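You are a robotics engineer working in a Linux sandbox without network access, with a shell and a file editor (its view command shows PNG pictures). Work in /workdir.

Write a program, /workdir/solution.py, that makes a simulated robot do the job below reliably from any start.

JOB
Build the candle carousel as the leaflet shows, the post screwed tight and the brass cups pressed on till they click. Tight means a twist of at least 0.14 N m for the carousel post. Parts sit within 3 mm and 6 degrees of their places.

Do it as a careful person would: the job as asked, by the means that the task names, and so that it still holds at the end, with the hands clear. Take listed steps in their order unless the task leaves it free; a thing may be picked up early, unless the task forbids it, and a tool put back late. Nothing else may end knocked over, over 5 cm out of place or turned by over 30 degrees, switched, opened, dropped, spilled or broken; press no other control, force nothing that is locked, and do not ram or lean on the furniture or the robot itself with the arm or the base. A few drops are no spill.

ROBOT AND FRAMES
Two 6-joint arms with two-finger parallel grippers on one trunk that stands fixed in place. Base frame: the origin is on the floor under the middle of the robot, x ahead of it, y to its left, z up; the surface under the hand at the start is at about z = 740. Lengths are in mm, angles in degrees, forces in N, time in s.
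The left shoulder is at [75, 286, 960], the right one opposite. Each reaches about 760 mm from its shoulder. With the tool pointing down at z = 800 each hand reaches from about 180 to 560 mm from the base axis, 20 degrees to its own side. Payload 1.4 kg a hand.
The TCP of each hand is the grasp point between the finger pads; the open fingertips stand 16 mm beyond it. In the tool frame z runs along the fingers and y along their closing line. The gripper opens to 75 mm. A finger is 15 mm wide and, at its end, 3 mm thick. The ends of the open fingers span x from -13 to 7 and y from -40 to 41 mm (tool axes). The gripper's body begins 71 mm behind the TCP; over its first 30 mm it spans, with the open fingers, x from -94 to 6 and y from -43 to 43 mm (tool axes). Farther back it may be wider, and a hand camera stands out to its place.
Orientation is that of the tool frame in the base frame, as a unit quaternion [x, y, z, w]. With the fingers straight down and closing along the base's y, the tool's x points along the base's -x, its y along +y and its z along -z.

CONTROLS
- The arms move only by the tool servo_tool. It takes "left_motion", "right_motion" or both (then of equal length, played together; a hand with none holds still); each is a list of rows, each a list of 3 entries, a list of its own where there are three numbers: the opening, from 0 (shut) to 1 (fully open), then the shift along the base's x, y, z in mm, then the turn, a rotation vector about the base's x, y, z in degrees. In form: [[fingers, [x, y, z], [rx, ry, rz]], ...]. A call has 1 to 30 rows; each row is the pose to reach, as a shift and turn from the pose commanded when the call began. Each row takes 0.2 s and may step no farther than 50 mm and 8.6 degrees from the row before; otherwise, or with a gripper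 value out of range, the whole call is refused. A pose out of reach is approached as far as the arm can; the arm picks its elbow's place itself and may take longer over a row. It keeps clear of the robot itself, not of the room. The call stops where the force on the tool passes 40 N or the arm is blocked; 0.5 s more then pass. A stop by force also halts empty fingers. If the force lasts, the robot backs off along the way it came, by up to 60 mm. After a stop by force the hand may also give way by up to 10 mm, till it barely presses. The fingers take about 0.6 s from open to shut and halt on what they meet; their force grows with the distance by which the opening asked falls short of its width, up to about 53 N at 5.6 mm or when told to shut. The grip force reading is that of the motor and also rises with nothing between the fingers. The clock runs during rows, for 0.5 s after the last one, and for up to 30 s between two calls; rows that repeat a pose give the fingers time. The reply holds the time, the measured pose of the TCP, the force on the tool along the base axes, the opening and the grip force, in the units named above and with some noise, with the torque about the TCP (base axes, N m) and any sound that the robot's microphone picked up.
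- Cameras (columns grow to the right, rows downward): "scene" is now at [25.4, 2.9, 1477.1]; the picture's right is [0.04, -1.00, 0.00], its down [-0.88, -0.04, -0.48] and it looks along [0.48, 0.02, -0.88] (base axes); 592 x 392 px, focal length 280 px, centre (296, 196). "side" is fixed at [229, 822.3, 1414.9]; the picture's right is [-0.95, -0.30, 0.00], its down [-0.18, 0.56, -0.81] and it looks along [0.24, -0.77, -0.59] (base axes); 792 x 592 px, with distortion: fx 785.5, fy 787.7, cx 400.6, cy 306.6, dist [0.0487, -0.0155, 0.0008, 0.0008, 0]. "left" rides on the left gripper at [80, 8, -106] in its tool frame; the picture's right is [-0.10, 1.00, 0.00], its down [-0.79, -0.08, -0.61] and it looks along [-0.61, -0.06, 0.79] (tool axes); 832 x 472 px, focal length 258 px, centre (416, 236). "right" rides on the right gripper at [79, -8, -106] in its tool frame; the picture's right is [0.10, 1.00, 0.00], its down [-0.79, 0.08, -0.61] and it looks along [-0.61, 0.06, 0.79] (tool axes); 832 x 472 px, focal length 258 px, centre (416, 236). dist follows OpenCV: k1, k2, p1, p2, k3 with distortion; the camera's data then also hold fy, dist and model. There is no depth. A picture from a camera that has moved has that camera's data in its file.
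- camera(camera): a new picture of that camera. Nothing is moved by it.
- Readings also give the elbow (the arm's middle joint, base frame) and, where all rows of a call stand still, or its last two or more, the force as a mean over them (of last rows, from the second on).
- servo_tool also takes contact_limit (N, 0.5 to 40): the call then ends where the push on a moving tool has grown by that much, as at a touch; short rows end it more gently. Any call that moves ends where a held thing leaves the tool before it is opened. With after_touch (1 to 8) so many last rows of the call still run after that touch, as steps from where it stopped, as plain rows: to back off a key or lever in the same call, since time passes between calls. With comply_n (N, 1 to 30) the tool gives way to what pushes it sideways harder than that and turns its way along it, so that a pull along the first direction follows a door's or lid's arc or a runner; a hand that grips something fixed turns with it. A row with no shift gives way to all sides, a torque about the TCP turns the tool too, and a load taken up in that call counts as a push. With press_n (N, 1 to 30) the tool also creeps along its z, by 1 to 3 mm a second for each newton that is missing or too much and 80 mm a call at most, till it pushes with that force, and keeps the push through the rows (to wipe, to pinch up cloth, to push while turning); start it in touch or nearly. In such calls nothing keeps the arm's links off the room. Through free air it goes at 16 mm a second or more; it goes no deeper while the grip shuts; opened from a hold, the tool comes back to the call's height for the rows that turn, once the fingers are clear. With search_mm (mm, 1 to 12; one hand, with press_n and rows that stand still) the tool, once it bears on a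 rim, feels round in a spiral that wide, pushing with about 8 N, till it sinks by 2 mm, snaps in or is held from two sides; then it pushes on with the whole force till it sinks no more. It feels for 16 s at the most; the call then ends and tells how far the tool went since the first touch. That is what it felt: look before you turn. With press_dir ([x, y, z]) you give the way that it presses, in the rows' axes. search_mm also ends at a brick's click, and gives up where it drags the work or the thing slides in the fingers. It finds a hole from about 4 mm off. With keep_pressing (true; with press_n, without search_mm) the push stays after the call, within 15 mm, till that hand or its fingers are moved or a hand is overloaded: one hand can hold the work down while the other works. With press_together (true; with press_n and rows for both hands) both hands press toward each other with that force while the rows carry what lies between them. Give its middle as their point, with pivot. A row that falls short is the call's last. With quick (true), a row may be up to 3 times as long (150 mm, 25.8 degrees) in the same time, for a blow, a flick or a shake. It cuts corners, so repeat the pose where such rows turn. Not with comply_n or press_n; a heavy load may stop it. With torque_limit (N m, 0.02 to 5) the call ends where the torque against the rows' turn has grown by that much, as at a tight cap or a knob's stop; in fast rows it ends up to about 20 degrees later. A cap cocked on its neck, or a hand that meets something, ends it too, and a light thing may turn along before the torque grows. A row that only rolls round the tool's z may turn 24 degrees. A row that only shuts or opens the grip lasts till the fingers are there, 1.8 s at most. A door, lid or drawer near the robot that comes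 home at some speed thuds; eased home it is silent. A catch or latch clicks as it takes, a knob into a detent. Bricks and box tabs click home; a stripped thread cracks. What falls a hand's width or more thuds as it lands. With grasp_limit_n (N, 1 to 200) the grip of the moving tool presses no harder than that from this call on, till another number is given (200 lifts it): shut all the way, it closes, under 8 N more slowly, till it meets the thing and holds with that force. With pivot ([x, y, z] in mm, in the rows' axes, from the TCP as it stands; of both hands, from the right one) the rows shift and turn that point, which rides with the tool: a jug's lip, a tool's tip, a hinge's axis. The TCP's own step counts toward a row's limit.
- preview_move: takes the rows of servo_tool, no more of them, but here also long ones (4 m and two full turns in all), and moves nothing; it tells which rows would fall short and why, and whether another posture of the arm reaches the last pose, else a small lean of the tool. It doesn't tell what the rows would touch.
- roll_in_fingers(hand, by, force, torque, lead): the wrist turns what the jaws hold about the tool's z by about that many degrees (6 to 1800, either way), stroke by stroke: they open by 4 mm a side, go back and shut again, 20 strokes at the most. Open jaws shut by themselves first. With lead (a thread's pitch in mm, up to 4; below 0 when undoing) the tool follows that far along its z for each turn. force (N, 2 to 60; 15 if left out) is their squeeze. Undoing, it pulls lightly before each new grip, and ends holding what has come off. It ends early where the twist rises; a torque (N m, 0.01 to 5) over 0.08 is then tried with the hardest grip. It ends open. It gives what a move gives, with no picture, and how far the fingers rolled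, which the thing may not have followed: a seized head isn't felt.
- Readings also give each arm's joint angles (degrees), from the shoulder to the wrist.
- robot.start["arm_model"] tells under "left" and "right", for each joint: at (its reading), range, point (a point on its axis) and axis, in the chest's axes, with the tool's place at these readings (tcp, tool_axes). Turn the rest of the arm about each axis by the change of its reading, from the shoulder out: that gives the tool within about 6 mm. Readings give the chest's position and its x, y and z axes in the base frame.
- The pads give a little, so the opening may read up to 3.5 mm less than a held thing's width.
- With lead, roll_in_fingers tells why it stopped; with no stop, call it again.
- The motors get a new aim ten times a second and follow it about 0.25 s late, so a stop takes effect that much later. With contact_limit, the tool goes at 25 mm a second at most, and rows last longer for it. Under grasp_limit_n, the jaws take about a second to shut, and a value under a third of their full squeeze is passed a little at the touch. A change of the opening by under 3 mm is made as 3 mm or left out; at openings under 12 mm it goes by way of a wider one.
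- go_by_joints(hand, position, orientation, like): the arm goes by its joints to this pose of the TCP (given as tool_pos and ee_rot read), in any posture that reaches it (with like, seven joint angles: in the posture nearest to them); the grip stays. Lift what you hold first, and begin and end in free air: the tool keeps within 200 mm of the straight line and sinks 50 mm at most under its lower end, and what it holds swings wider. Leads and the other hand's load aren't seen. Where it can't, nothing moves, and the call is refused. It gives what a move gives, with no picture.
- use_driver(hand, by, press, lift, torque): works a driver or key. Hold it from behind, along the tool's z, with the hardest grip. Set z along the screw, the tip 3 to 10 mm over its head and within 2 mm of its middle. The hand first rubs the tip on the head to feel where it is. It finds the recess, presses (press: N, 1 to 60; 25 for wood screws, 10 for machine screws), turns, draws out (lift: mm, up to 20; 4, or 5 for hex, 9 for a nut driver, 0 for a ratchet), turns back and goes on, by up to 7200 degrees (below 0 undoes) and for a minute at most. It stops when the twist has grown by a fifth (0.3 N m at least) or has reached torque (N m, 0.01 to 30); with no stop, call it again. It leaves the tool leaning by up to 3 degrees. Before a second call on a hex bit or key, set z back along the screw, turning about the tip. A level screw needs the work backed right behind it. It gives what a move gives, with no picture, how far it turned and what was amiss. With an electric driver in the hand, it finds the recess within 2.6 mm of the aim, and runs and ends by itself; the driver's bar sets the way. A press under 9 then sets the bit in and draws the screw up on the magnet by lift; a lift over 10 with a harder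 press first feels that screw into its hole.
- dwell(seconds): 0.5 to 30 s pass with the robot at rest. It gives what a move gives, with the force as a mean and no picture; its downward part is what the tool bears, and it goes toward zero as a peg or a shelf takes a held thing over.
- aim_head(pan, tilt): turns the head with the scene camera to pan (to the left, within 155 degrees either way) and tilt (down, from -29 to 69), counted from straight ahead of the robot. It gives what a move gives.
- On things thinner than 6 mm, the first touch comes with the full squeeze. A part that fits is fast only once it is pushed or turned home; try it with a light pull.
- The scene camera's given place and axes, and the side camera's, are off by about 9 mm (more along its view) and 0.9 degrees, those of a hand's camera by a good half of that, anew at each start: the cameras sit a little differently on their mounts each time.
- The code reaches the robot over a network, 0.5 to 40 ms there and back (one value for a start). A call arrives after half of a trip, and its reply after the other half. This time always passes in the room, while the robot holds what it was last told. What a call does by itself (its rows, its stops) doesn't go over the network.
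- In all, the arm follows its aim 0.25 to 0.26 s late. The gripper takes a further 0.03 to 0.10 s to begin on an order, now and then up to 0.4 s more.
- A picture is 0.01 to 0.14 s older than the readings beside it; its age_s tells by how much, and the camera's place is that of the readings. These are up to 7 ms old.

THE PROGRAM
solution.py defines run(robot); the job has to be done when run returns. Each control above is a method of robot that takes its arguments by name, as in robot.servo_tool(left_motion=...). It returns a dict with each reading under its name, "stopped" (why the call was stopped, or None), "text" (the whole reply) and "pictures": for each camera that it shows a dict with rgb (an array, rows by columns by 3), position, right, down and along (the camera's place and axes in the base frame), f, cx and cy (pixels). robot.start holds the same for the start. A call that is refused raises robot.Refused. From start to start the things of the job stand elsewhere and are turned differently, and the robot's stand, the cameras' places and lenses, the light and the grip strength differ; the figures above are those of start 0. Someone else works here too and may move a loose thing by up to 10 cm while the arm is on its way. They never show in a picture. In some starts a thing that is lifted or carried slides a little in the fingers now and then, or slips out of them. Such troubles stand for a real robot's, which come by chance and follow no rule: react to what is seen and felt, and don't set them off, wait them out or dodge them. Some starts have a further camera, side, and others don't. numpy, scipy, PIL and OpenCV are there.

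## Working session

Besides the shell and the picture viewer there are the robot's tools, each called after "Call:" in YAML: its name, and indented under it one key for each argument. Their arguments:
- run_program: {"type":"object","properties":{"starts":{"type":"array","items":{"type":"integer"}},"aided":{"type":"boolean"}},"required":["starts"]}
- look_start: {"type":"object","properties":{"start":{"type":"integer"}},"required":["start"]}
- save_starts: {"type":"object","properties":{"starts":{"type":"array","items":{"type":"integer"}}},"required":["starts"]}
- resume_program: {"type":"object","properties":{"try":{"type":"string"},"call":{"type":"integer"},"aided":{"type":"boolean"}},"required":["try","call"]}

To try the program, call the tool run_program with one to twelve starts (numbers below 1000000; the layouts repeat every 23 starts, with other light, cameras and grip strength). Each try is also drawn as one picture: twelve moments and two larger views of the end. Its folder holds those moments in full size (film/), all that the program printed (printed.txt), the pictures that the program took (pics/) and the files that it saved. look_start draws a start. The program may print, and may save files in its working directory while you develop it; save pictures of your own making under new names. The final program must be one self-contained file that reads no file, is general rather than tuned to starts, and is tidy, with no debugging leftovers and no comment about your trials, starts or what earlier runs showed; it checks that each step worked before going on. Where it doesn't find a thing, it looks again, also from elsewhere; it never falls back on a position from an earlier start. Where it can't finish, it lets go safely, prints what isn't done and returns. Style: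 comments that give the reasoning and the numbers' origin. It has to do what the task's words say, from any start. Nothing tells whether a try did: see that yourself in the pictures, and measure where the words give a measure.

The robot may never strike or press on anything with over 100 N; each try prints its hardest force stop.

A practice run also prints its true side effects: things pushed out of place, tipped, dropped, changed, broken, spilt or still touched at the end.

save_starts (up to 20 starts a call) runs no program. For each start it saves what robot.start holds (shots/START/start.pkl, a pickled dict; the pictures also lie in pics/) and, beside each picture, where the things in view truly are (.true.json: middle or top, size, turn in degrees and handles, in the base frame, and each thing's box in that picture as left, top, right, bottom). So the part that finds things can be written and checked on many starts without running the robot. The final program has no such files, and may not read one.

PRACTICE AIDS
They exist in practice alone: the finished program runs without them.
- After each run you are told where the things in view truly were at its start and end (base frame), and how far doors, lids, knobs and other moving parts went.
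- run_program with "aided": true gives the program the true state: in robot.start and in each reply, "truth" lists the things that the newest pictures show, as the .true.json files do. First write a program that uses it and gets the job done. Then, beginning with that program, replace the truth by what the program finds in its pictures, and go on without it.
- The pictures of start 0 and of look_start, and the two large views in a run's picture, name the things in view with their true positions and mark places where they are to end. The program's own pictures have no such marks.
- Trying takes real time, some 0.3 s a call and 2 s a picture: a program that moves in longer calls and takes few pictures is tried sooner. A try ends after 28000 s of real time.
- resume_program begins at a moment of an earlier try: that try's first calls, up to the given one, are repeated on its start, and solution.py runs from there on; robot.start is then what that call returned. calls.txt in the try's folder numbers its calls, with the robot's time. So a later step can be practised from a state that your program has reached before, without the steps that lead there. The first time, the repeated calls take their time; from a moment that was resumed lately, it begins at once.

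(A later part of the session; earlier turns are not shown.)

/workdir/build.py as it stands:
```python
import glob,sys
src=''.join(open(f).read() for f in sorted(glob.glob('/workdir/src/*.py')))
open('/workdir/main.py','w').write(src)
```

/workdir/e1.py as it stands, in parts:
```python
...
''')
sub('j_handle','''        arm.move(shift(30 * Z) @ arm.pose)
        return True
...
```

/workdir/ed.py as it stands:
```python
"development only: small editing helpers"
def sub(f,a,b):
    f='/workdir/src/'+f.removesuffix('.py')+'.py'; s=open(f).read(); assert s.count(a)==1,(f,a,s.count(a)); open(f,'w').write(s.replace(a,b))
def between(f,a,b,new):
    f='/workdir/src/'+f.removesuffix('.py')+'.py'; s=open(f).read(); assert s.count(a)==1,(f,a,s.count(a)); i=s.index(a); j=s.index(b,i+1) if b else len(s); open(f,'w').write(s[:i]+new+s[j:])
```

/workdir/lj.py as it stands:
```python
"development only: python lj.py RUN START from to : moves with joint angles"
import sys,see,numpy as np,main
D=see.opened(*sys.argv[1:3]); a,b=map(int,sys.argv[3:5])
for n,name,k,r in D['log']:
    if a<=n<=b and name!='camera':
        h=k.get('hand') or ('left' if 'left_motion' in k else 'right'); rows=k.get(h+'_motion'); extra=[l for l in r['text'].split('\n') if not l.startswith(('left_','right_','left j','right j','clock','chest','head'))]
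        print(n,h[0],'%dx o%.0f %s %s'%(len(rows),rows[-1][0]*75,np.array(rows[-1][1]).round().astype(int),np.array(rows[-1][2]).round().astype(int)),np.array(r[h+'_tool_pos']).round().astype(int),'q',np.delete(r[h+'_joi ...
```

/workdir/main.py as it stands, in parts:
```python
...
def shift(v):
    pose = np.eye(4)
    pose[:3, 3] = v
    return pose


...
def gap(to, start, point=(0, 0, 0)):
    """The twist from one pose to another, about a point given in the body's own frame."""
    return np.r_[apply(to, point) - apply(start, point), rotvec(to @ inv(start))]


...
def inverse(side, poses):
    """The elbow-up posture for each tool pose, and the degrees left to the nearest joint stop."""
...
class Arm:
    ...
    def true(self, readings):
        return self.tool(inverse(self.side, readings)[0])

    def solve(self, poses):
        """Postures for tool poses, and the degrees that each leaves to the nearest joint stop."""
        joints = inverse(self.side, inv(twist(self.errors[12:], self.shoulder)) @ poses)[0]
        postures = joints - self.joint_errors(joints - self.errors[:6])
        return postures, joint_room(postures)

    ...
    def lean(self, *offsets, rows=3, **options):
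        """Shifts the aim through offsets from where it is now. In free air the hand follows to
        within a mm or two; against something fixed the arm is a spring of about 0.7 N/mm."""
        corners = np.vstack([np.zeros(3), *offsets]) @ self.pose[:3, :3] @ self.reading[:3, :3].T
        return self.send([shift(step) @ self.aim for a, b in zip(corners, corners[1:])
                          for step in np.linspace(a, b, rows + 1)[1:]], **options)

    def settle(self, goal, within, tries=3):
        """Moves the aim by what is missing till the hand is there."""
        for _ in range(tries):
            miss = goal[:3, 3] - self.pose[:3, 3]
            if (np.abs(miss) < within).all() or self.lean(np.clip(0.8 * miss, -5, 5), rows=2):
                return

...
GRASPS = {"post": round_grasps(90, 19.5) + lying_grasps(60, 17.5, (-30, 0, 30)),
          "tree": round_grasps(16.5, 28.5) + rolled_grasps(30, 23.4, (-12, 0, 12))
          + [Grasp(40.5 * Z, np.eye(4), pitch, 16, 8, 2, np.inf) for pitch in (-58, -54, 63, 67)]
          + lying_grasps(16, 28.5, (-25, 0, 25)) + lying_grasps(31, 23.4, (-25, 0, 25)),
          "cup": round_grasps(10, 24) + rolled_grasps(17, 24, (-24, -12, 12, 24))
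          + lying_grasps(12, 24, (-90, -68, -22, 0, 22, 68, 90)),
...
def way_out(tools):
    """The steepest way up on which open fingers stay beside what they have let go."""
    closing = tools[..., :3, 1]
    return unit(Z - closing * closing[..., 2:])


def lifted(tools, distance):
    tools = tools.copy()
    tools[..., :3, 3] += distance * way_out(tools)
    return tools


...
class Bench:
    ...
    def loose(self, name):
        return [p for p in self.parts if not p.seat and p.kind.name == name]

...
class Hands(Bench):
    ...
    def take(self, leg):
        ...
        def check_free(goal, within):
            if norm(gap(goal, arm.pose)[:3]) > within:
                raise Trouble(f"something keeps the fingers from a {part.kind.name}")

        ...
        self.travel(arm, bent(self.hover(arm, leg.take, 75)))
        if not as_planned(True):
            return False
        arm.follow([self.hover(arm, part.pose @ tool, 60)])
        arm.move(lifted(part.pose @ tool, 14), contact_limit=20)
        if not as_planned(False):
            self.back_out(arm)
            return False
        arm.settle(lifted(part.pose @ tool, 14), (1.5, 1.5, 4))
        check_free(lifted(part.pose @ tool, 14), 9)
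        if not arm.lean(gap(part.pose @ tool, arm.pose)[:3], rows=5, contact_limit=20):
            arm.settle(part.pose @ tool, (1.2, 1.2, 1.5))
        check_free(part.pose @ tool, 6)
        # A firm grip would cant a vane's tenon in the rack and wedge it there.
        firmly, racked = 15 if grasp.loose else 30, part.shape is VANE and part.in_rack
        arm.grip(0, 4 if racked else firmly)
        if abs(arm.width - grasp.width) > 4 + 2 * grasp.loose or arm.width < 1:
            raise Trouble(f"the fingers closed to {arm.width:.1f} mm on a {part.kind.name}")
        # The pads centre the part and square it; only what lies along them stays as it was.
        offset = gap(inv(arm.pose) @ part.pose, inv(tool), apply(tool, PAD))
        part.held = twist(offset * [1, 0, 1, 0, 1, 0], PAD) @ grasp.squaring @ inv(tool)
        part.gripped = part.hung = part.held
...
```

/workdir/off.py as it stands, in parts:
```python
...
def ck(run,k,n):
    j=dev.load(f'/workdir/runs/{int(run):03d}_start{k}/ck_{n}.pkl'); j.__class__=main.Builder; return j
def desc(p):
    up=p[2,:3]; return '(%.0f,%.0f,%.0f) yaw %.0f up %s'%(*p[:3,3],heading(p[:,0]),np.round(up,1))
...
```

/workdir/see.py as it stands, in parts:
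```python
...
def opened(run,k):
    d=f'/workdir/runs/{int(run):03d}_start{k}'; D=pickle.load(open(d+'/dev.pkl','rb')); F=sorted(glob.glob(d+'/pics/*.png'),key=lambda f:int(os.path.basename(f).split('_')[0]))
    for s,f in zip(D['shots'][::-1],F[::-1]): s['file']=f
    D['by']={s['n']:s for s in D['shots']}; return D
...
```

```bash
cd /workdir; export OMP_NUM_THREADS=1 OPENBLAS_NUM_THREADS=1; python see.py 46 58 964 967 68:950 68:953 h=200 z=1.5 c=2; python see.py 46 58 | awk '$1>=962 && $1<975';  python - <<'EOF'
from off import *
for k,ns in ((58,(881,962,1003)),(68,(50,879,947,992))):
    for n in ns:
        j=ck(46,k,n); print(k,n,[desc(p.pose) for p in j.loose('vane')])
EOF
sed -n '/^879/,/^1097/p' runs/046_start68/trace.txt | cut -c1-200
```

```text
962 l install BASE 0.90/287 [ 0.3  0.2 -0.1 -0.1  0.1  0. ] SLOTTED_HUB 0.93/256 [ 0.5 -1.3  0.1  1.3  0.6  1.1] SLOTTED_HUB 0.93/256 [ 0.5 -1.3  0.1  1.3  0.6 -0.9] VANE 1.00/59 [ 0.2 -0.   2.3  2.2  0.5 -0.1]
964 l as_planned VANE 0.94/68 [ 0.1  1.4 -0.6  1.3 -0.6 -1.9]
967 l as_planned VANE 0.86/79 [-0.9 -1.4  0.4 -0.2 -0.3 -0.2]
58 881 ['(362,281,746) yaw 179 up [ 0.1 -1.   0.1]', '(368,463,744) yaw 160 up [ 0.1 -1.   0.2]', '(640,418,748) yaw 97 up [ 0.  -1.   0.1]', '(572,452,743) yaw 170 up [ 0.1 -1.   0.1]', '(508,362,764) yaw -87 up [-0.  0.  1.]', '(450,390,766) yaw 93 up [-0.1 -0.   1. ]']
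58 962 ['(370,464,744) yaw 160 up [ 0.1 -1.   0.2]', '(571,451,745) yaw 169 up [ 0.1 -1.   0.2]', '(642,418,745) yaw 100 up [ 0.1 -1.   0.1]', '(363,282,747) yaw 180 up [ 0.1 -1.   0.2]', '(432,391,770) yaw 84 up [-0.3 -0.7  0.6]']
58 1003 ['(363,281,746) yaw 180 up [ 0.1 -1.   0.2]', '(369,465,744) yaw 160 up [ 0.1 -1.   0.2]', '(571,452,744) yaw 170 up [ 0.1 -1.   0.1]', '(642,419,744) yaw 100 up [ 0.1 -1.   0.1]', '(432,391,773) yaw 79 up [-0.4 -0.5  0.8]']
68 50 ['(472,148,745) yaw -161 up [ 0.1 -1.   0.2]', '(287,301,744) yaw 82 up [ 0.1 -1.   0.2]', '(652,294,744) yaw -39 up [ 0.1 -1.   0.2]', '(540,239,764) yaw -89 up [-0.1  0.   1. ]', '(428,265,763) yaw 91 up [-0.1 -0.   1. ]', '(539,266,764) yaw 90 up [-0.1  0.   1. ]']
68 879 ['(377,-296,752) yaw -143 up [-0.2 -0.5  0.8]', '(652,295,745) yaw -40 up [ 0.1 -1.   0.2]', '(539,267,767) yaw 89 up [-0.1 -0.   1. ]']
68 947 ['(652,295,745) yaw -40 up [ 0.1 -1.   0.2]', '(343,222,752) yaw 117 up [-0.2 -0.5  0.8]']
68 992 ['(347,227,746) yaw 125 up [ 0.1 -1.   0.1]', '(651,294,744) yaw -40 up [ 0.1 -1.   0.2]']
879 vane r 2 =4.2 1s w9.1 0.8,-3.6,44.0' -1.6,1.0,18.7' [ 2.4,-1.0,12.0 0.6,0.7,13.6' 1.8,-2.3,10.8 0.7,-0.7,10.3' 2.1,-0.2,12.4 1.4,-0.5,13.2' 2.4,-1.5,13.3 1.6,-0.5,13.4' 3.2,-1.1,14.0 2.1,-0.1,14.1
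926 vane l 8 >6.0 13s w9.1
947 vane r 3 =2.8 1s w0.0 TROUBLE the fingers closed to 0.0 mm on a vane
992 stock [406.6 -24.1] po0 tr0 cu0 ca0 hu0 va2 []
992 vane l 20 >9.9 18s w11.0
1008 vane r 9 >7.0 17s w9.1
1027 vane r 4 =4.5 0s w8.7 1.2,-2.9,42.9' -1.5,0.7,21.4' [ -0.1,0.7,12.9 -0.4,0.3,13.3' 0.7,-2.4,11.9 -0.5,-0.4,12.8' 0.3,-2.2,10.7 0.5,-1.3,12.1' 0.6,-2.0,9.0 0.3,-1.4,8.0' 0.5,-1.7,3.8 0.1,-1.5,4.4'
1056 turn -120 True got -124
1066 vane l 16 >10.2 7s w11.0
1081 vane l 20 >7.1 8s w11.0
1097 vane r 3 =3.2 0s REPLAN w19.8
```

View /workdir/v/a.png

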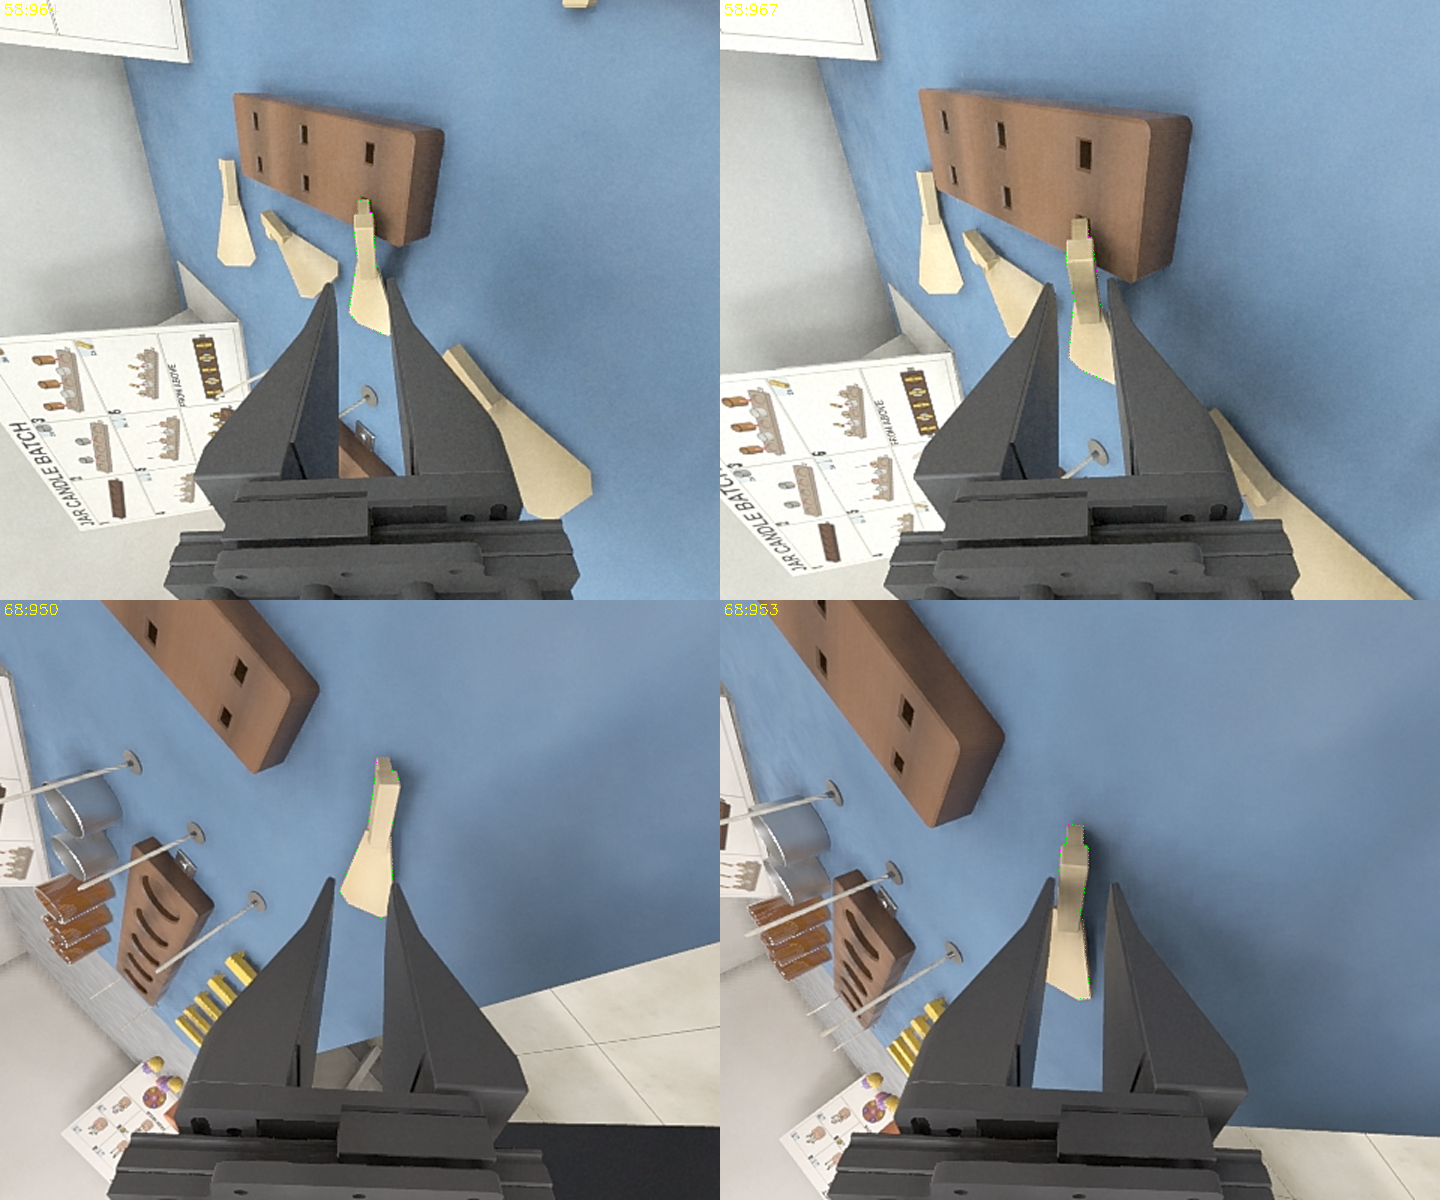

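```bash
cd /workdir; export OMP_NUM_THREADS=1 OPENBLAS_NUM_THREADS=1; python lj.py 46 68 949 962; python - <<'EOF'
from off import *
import see
D=see.opened(46,68); j=ck(46,68,947); a=j.arms[1]
for n in (950,953):
    s=D['by'][n]; print(desc(s['tool']),desc(s['fits'][-1]['pose']),desc(s['fits'][-1]['pose']@GRASPS['vane'][3].pose), a.solve(s['fits'][-1]['pose']@GRASPS['vane'][3].pose))
for n,name,k,r in D['log']:
    if 953<n<961 and name!='camera':
        p=shift(r['right_tool_pos']); p[:3,:3]=Rotation.from_quat(r['right_ee_rot']).as_matrix(); print(n,desc(a.true(p)),inverse(-1,p)[0])
EOF
```

```text
949 r 29x o20 [  62  653 -138] [-30 -37 140] [293 223 847] q [ 74  52  69  26 108 -54] F [0 0 1] w 20.1 
951 r 6x o20 [ 19  13 -52] [ 3 -5 -1] [309 236 794] q [ 74  59  72  11 112 -56] F [0 2 1] w 20.1 
952 r 2x o20 [-3 -4  3] [-1 -1  0] [308 231 790] q [ 75  59  73  11 113 -56] F [ 0  0 -2] w 20.1 
954 r 2x o20 [-1  2  5] [0 0 0] [307 231 792] q [ 75  59  72  12 113 -56] F [ 0  0 -2] w 20.1 
955 r 2x o20 [-1  3  4] [0 0 0] [305 234 796] q [ 75  59  71  14 113 -56] F [ 1  1 -1] w 20.1 
956 r 5x o20 [  8   6 -10] [0 0 0] [312 241 795] q [ 74  61  68  14 113 -56] F [-1 -1  0] w 20.1 
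957 r 2x o20 [ 1 -2 -5] [0 0 0] [314 241 791] q [ 74  62  68  13 113 -56] F [ 0 -1  0] w 20.1 
958 r 2x o20 [-1 -1 -4] [0 0 0] [314 240 788] q [ 74  62  68  12 113 -56] F [0 0 1] w 20.1 
959 r 2x o20 [ 0  0 -1] [0 0 0] [313 240 786] q [ 74  62  69  12 113 -56] F [0 0 0] w 20.1 
960 r 2x o0 [0 0 0] [0 0 0] [313 239 786] q [ 74  62  69  12 113 -56] F [ 0 -2  1] w 0.0 
961 r 1x o0 [0 1 3] [1 0 0] [312 239 786] q [ 74  62  69  12 113 -56] F [0 0 0] w 0.0 
962 r 2x o12 [0 0 0] [0 0 0] [312 237 783] q [ 74  62  70  11 113 -56] F [1 1 0] w 12.2 
(299,209,827) yaw -55 up [-0.1 -0.5 -0.8] (338,219,751) yaw 116 up [-0.2 -0.6  0.8] (322,223,765) yaw -54 up [-0.  -0.6 -0.8] (array([ 74. ,  61.1,  70.3,  11. , 112.1, -56.7]), np.float64(38.2959721004856))
(315,217,770) yaw -55 up [-0.  -0.6 -0.8] (337,220,751) yaw 115 up [-0.1 -0.6  0.8] (321,225,765) yaw -55 up [-0.1 -0.6 -0.8] (array([ 74.3,  61.5,  69.4,  11.5, 112.5, -55.7]), np.float64(37.388976634278094))
954 (316,216,771) yaw -55 up [-0.  -0.6 -0.8] [ 74.6  59.2  72.   12.5 112.7 -56. ]
955 (313,219,775) yaw -55 up [-0.  -0.6 -0.8] [ 74.9  59.2  71.   13.6 112.9 -55.8]
956 (321,227,773) yaw -55 up [-0.  -0.6 -0.8] [ 74.5  61.3  67.7  13.8 112.9 -56.1]
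957 (323,227,770) yaw -55 up [-0.  -0.6 -0.8] [ 74.3  61.8  67.6  13.3 112.8 -56.3]
958 (322,225,767) yaw -55 up [-0.  -0.6 -0.8] [ 74.3  61.8  68.3  12.7 112.8 -56.2]
959 (321,225,765) yaw -55 up [-0.  -0.6 -0.8] [ 74.4  61.9  68.6  12.2 112.9 -56.2]
960 (321,225,764) yaw -55 up [-0.  -0.6 -0.8] [ 74.3  61.6  69.5  11.3 112.7 -56.6]
```

```bash
cd /workdir; cat > e.py <<'EOF'
from ed import *
sub('j_handle','''        arm.settle(lifted(part.pose @ tool, 14), (1.5, 1.5, 4))
        check_free(lifted(part.pose @ tool, 14), 9)
        if not arm.lean(gap(part.pose @ tool, arm.pose)[:3], rows=5, contact_limit=20):
            arm.settle(part.pose @ tool, (1.2, 1.2, 1.5))
        check_free(part.pose @ tool, 6)
''','''        # The hand lines up at the height that it has: after a move up, friction would bend
        # the last stretch down.
        goal = part.pose @ tool
        before_it = lifted(goal, np.clip((arm.pose - goal)[2, 3] / way_out(goal)[2], 9, 16))
        arm.settle(before_it, (1.5, 1.5, 4))
        check_free(before_it, 9)
        if not arm.lean(gap(goal, arm.pose)[:3], rows=5, contact_limit=20):
            arm.settle(goal, (1.2, 1.2, 1.5))
        check_free(goal, 6)
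''')
EOF
python e.py; python build.py; awk 'length>100 {print FILENAME": "FNR": "$0}' src/*.py; python -m pyflakes main.py 2>&1 | head; python -m pycodestyle --max-line-length=100 main.py 2>&1 | head -5
```

```text
src/b_shapes.py: 138:                       lathe((10.8, 9), (9.6, 20.7)), lathe((9.6, 20.7), (12.7, 23.4), (12.7, 24.4))])
src/c_vision.py: 254:             total += np.clip(SHADE_CONTRAST * contrast, -1, 1) @ (shot.sees(inner) & shot.sees(outer))
src/d_arm.py: 63:     shoulder = np.arctan2(out, up) - np.arctan2(lower * np.sin(elbow), upper + lower * np.cos(elbow))
src/d_arm.py: 235:             np.interp(done / done[-1] * length[-1], length, joint) for joint in fine.T])), **options)
src/f_parts.py: 111:         merits = [(s.sees(s.project(core)).mean(), norm(s.eye[:3, 3] - core[0])) for s in self.shots]
src/f_parts.py: 173:         shares = sorted(Fit([shot], kind.showing(pose), pose, [1.5, 1.5, 1.5, 1, 1, 1], (3, 2)).share
src/g_world.py: 60:             (-3, 3, -16, 3, 3.4), (-12, 2.5, -21, 4, 4.4), (-24, 0, -24, 3, 7), (-40, -3, -33, 3, 10)]
src/h_plan.py: 164:     free = np.minimum(room.from_things(spots, 99), CELL * ndimage.distance_transform_edt(bare)[cells])
src/h_plan.py: 278:         postures = np.vstack([postures, np.minimum(postures[-1] + [0, -2, 0, 2, 0, 0], HIGHEST - 2)])
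src/i_bench.py: 136:                 shots[-1].hidden[shots[-1].mask(arm.load.shape, arm.pose @ arm.load.held, 12) > 0] = 1
src/i_bench.py: 208:             merit = sum(cover(shot, shape, poses @ at) for shot in shots for shape, at in group.others)
src/j_handle.py: 39:                     if depths(other).max() > 20 and depths(other).mean() < depths(part).mean() - 15),
src/k_job.py: 54:         for other in sorted((p for p in self.parts if not p.seat and p is not self.last), key=apart):
src/k_job.py: 66:         poses = [hub.pose @ turn(a * Z) @ seat.home for a in angles for seat in self.free_seats("vane")]
src/k_job.py: 80:         for arm, vane, grasp in itertools.product(self.arms, self.built("vane"), GRASPS["vane"][:12]):
src/k_job.py: 146:             return arm.solve(np.array([shift(drift * [1 - b, 1 - b, 1] - sink * Z) @ tool for b, tool
src/k_job.py: 301:                if len(builder.built(name)) < kind.count] + ["tightening the post"] * (not builder.tight)
python3.13: No module named pyflakes
python3.13: No module named pycodestyle
```

```bash
cd /workdir && ls && wc -l src/*.py && awk 'length>100 {print FILENAME": "FNR": "$0}' src/*.py; cat build.py; cat stub.py
```

```text
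__pycache__
build.py
cap.txt
carries_45.pkl
col.py
cov.py
cs.py
cz.py
dev.py
dr.py
dz.py
dz2.py
dz3.py
e.py
e1.py
ed.py
exp1.py
exp2.py
exp3.py
exp4.py
exp5.py
f3.py
f4.py
f5.py
f6.py
f7.py
fallback_043.py
fb.py
fing.py
fit0.py
fit1.py
fit2.py
fl.py
fm.py
fr.py
geo.py
geo1.py
geo2.py
geo3.py
geo4.py
geo5.py
geo6.py
hb.py
hb2.py
hb3.py
hb3_candle.npy
hb3_cup.npy
hb3_hub.npy
hb3_tree.npy
hb3_vane.npy
hb4.py
hb5.py
hb6.py
hb7.py
hd.py
hv.py
hy.py
hy2.py
jl.py
k1.py
k2.py
kin0.py
lf.py
lg.py
lg2.py
lj.py
main.py
mem.py
mem2.py
mg.py
mon.txt
nr.py
o1.txt
o2.txt
o5.py
off.py
pf.py
pics
pr.py
prof.out
rec.py
resume.txt
rp.py
runs
see.py
shots
sl.py
sl2.py
solution.py
src
src_036
src_039
src_043
src_044
src_045
src_046
start0
stub.py
sv.py
t.py
t2.py
t3.py
t4.py
t5.py
tg.py
tl.py
tm.py
tm2.py
tr.sh
trk.py
truth.py
ts.py
tv.pkl
u.py
u2.py
u3.py
v
vp.py
vw.py
wk.py
wr.py
   109 src/a_frames.py
   149 src/b_shapes.py
   257 src/c_vision.py
   269 src/d_arm.py
   109 src/e_calibrate.py
   205 src/f_parts.py
   179 src/g_world.py
   324 src/h_plan.py
   240 src/i_bench.py
   336 src/j_handle.py
   302 src/k_job.py
  2479 total
src/b_shapes.py: 138:                       lathe((10.8, 9), (9.6, 20.7)), lathe((9.6, 20.7), (12.7, 23.4), (12.7, 24.4))])
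src/c_vision.py: 254:             total += np.clip(SHADE_CONTRAST * contrast, -1, 1) @ (shot.sees(inner) & shot.sees(outer))
src/d_arm.py: 63:     shoulder = np.arctan2(out, up) - np.arctan2(lower * np.sin(elbow), upper + lower * np.cos(elbow))
src/d_arm.py: 235:             np.interp(done / done[-1] * length[-1], length, joint) for joint in fine.T])), **options)
src/f_parts.py: 111:         merits = [(s.sees(s.project(core)).mean(), norm(s.eye[:3, 3] - core[0])) for s in self.shots]
src/f_parts.py: 173:         shares = sorted(Fit([shot], kind.showing(pose), pose, [1.5, 1.5, 1.5, 1, 1, 1], (3, 2)).share
src/g_world.py: 60:             (-3, 3, -16, 3, 3.4), (-12, 2.5, -21, 4, 4.4), (-24, 0, -24, 3, 7), (-40, -3, -33, 3, 10)]
src/h_plan.py: 164:     free = np.minimum(room.from_things(spots, 99), CELL * ndimage.distance_transform_edt(bare)[cells])
src/h_plan.py: 278:         postures = np.vstack([postures, np.minimum(postures[-1] + [0, -2, 0, 2, 0, 0], HIGHEST - 2)])
src/i_bench.py: 136:                 shots[-1].hidden[shots[-1].mask(arm.load.shape, arm.pose @ arm.load.held, 12) > 0] = 1
src/i_bench.py: 208:             merit = sum(cover(shot, shape, poses @ at) for shot in shots for shape, at in group.others)
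src/j_handle.py: 39:                     if depths(other).max() > 20 and depths(other).mean() < depths(part).mean() - 15),
src/k_job.py: 54:         for other in sorted((p for p in self.parts if not p.seat and p is not self.last), key=apart):
src/k_job.py: 66:         poses = [hub.pose @ turn(a * Z) @ seat.home for a in angles for seat in self.free_seats("vane")]
src/k_job.py: 80:         for arm, vane, grasp in itertools.product(self.arms, self.built("vane"), GRASPS["vane"][:12]):
src/k_job.py: 146:             return arm.solve(np.array([shift(drift * [1 - b, 1 - b, 1] - sink * Z) @ tool for b, tool
src/k_job.py: 301:                if len(builder.built(name)) < kind.count] + ["tightening the post"] * (not builder.tight)
import glob,sys
src=''.join(open(f).read() for f in sorted(glob.glob('/workdir/src/*.py')))
open('/workdir/main.py','w').write(src)
import sys; sys.path.insert(0,'/workdir')
import dev
def run(robot): dev.go(robot)
```

```bash
cd /workdir && cat src/a_frames.py src/b_shapes.py
```

```text
"""Builds the candle carousel in the leaflet's order: post, trees, cups, candles, hub, vanes.

The motors' readings miss the true hand by degrees, so everything rests on the hand cameras:
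the arms are first calibrated on the carousel's base, every part is found by fitting its shape
to pictures, and each part is steered onto its seat with both of them in one picture.
Lengths are in mm, angles in degrees, and a pose is a 4 x 4 matrix.
"""
import copy
import itertools
import re
from functools import cache, cached_property

import cv2
import numpy as np
from scipy import ndimage
from scipy.optimize import least_squares
from scipy.spatial import ConvexHull, cKDTree
from scipy.spatial.transform import Rotation


class Trouble(Exception):
    """One attempt at a step went wrong; the caller may look again and retry."""


# ---------------------------------------------------------------------------------------------
# Poses
# ---------------------------------------------------------------------------------------------

X, Y, Z = np.eye(3)
TABLE = 740.0


def norm(v):
    return np.linalg.norm(v, axis=-1)


def unit(v):
    return v / np.maximum(norm(v), 1e-9)[..., None]


def wrap(angle, period=360.0):
    return (angle + period / 2) % period - period / 2


def ramp(x, zero, one):
    return np.clip((x - zero) / (one - zero), 0, 1)


def shift(v):
    pose = np.eye(4)
    pose[:3, 3] = v
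    return pose


def turn(rotvec, about=(0, 0, 0)):
    pose = np.eye(4)
    pose[:3, :3] = cv2.Rodrigues(np.radians(np.asarray(rotvec, float)))[0]
    pose[:3, 3] = about - pose[:3, :3] @ about
    return pose


def twist(step, about):
    """A turn by step[3:] about a point, then a shift by step[:3]."""
    return shift(step[:3]) @ turn(step[3:], about)


def inv(pose):
    return np.linalg.inv(pose)


def apply(pose, points):
    return np.asarray(points, float) @ pose[:3, :3].T + pose[:3, 3]


def ride(poses, points):
    """Points as each of several poses carries them."""
    return np.c_[points[:, :3], np.ones(len(points))] @ poses[..., :3, :].swapaxes(-1, -2)


def rotvec(pose):
    return Rotation.from_matrix(pose[..., :3, :3]).as_rotvec(degrees=True)


def gap(to, start, point=(0, 0, 0)):
    """The twist from one pose to another, about a point given in the body's own frame."""
    return np.r_[apply(to, point) - apply(start, point), rotvec(to @ inv(start))]


def heading(v):
    return np.degrees(np.arctan2(v[1], v[0]))


def angle_between(a, b):
    return np.degrees(np.arctan2(norm(np.cross(a, b)), np.dot(a, b)))


def tilt(pose):
    return angle_between(pose[:3, 2], Z)


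def swing(a, b):
    """The shortest rotation vector that takes direction a to direction b."""
    return unit(np.cross(a, b)) * angle_between(a, b)


def tool_pose(position, yaw=0.0, pitch=0.0, roll=0.0):
    """Fingers down, the camera looking along yaw; pitch leans the fingertips that way."""
    return (shift(position) @ turn(yaw * Z) @ turn(roll * X) @ turn(-pitch * Y)
            @ np.diag([-1.0, 1, -1, 1]))


# ---------------------------------------------------------------------------------------------
# Shapes. All sizes were measured in close pictures. A round part's origin is the middle of its
# underside, with z along its axis.
# ---------------------------------------------------------------------------------------------

def circle(radius, height, count=32, centre=(0, 0)):
    a = np.radians(np.arange(count) * 360 / count)
    return np.c_[centre[0] + radius * np.cos(a), centre[1] + radius * np.sin(a),
                 np.full(count, float(height))]


def lathe(*profile, count=32, centre=(0, 0)):
    """A convex turned piece, from (radius, height) pairs."""
    return np.vstack([circle(r, z, count, centre) for r, z in profile])


def box(xs, ys, zs):
    return np.array(list(itertools.product(xs, ys, zs)), float)


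def polar(radius, angle):
    return radius * np.array([np.cos(np.radians(angle)), np.sin(np.radians(angle))])


class Shape:
    """A union of convex pieces in one colour, perhaps with dark holes that open upwards.

    A `tip` is a thin piece in another colour: it is not looked for, but it is in the way.
    """

    def __init__(self, colour, pieces, mouths=None, tip=np.zeros((0, 3))):
        self.colour, self.pieces, self.mouths, self.tip = colour, pieces, mouths, tip
        self.corners = np.vstack(pieces)
        self.middle = (self.corners.min(0) + self.corners.max(0)) / 2
        self.above, self.within = -np.inf, np.inf  # edges count above this z and within this x

    def sunk(self, depth, within=np.inf):
        """The same shape with its foot that deep in a hole, where no camera sees it."""
        shape = copy.copy(self)
        shape.above, shape.within = self.corners[:, 2].min() + depth, within
        return shape

    @cached_property
    def planes(self):
        return [np.unique(ConvexHull(piece).equations.round(4), axis=0) for piece in self.pieces]

    def distance(self, points):
        """From each point to the shape (a little short near corners); negative inside."""
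        return np.min([(points @ p[:, :3].T + p[:, 3]).max(1) for p in self.planes], axis=0)

    def scatter(self, nearest, farthest, count):
        """Evenly spread points whose distance from the shape lies in a range."""
        points = np.random.default_rng(0).uniform(self.corners.min(0) - farthest,
                                                  self.corners.max(0) + farthest, (40000, 3))
        distance = np.concatenate([self.distance(some) for some in np.split(points, 20)])
        points = points[(distance > nearest) & (distance < farthest)]
        chosen, apart = [], np.full(len(points), np.inf)
        for _ in range(count):
            chosen.append(points[apart.argmax()])
            apart = np.minimum(apart, norm(points - chosen[-1]))
        return np.array(chosen)

    @cached_property
    def core(self):
        return self.scatter(-99, -0.8, 60)

    @cached_property
    def halo(self):
        return self.scatter(4, 8, 80)

    @cached_property
    def skin(self):
        """Points about 4 mm apart on the surface, for checking clearance."""
        area = sum(ConvexHull(piece).area for piece in self.pieces)
        return np.vstack([self.tip, self.scatter(-1.5, 0.3, min(int(area / 16), 2500))])


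class Group:
    """Shapes that move as one body: the first in its own frame, the others at poses on it."""

    def __init__(self, shape, others):
        self.middle, self.first, self.others = shape.middle, shape, others


def round_mouths(radius, height, centres, count=24):
    return (np.vstack([circle(radius, height, count, c) for c in centres]),
            np.vstack([circle(1, 0, count) for _ in centres]))


def slot_mouths(x0, x1, y, height, poses):
    t, one = np.linspace(0.15, 0.85, 5), np.ones(5)
    points = np.vstack([np.c_[x0 + (x1 - x0) * t, s * y * one, height * one] for s in (-1, 1)]
                       + [np.c_[x * one, y * (2 * t - 1), height * one] for x in (x0, x1)])
    outward = np.repeat([-Y, Y, -X, X], 5, axis=0)
    return (np.vstack([apply(pose, points) for pose in poses]),
            np.vstack([outward @ pose[:3, :3].T for pose in poses]))


def bevelled(xs, ys, zs, bevel=0.6):
    inner = [np.add(span, (bevel, -bevel)) for span in (xs, ys, zs)]
    return np.vstack([box(xs, *inner[1:]), box(inner[0], ys, inner[2]), box(*inner[:2], zs)])


def fingers(width):
    """Both fingers in the tool frame. A station is z, near x, far x and thickness."""
    stations = [(16, 6.5, -3.9, 2.8), (12, 5.6, -7.9, 3.4), (0, 6.8, -18.2, 5.4),
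                (-12, 6.8, -25.4, 7.8), (-30, 6.8, -33.3, 15.4), (-55, 6.8, -52, 25.8)]
    pieces = []
    for side in (-1, 1):
        rings = [np.array([[near, 0, z], [far, 0, z], [near, t, z], [far, min(t, 3 + t / 5), z]])
                 * [1, side, 1] + side * width / 2 * Y for z, near, far, t in stations]
        pieces += [np.vstack(rings[a:b]) for a, b in ((0, 3), (2, 4), (3, 5), (4, 6))]
    return Shape("dark", pieces)


def gripper(width):
    """All of the hand that its own camera sees: fingers, their sliders and the body."""
    slider = width / 2 + 28
    return Shape("dark", fingers(width).pieces + [box((-70, 8), (-slider, slider), (-72, -55)),
                                                  box((-94, 10), (-50, 50), (-125, -62))])


HOLES = [polar(54, 45 + 90 * k) for k in range(4)]
PINS = [polar(78, 90 * k) for k in range(4)]
BASE = Shape("brown", [lathe((98, 0), (100, 2.2), (100, 17), (97, 20), count=96)],
             round_mouths(8.4, 19, HOLES))
PIN = Shape("brass", [lathe((3.9, 0), (3.9, 4), (3.1, 6.1), count=16)])
POST = Shape("beech", [lathe((13, 0), (14, 1), (14, 31), (9, 39)), lathe((9, 39), (7.9, 113.5)),
                       lathe((7.9, 113.5), (10.9, 120.5), (10.9, 123.5))],
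             tip=lathe((6, 125), (3, 131), (3, 138), (3, 145), count=4))
TREE = Shape("green", [lathe((6.8, 0), (7.8, 1), (7.8, 10.8)),
                       lathe((14.2, 10.8), (14.2, 19), (9, 28)),
                       lathe((11.8, 28), (11.8, 31.8), (5.6, 41)),
                       lathe((8.3, 41), (8.3, 42.7), (0.7, 56))])
CUP = Shape("brass", [lathe((11.7, 0), (12.4, 0.7), (12.4, 2.6), (10.8, 9)),
                      lathe((10.8, 9), (9.6, 20.7)), lathe((9.6, 20.7), (12.7, 23.4), (12.7, 24.4))])
CANDLE = Shape("red", [lathe((6.3, 0), (7, 0.7), (7, 59.5), (2.6, 69.5))],
               tip=lathe((1, 78), count=2))
SLOTS = [turn(60 * k * Z) for k in range(6)]
HUB = Shape("red", [lathe((16, 0), (28, 5), (28, 30.3), (27.3, 31), count=64)])
SLOTTED_HUB = Shape("red", HUB.pieces, slot_mouths(14.8, 24.15, 3.15, 29.9, SLOTS))
# A vane's origin is where the tenon leaves the bar; x runs out to the blade, the tenon along -z.
VANE = Shape("birch", [
    bevelled((-5.5, 34.3), (-5, 5), (0, 12)),
    np.vstack([box((-4.5, 4.5), (-3, 3), (1, -12)), box((-3.5, 3.5), (-2, 2), (-13,))]),
    apply(shift(6 * Z) @ turn(30 * X), np.vstack([
        box((x,), (-half, half), (-1.2, 1.2)) for x, half in ((28, 7), (85.6, 19), (94.5, 12))]))])
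```

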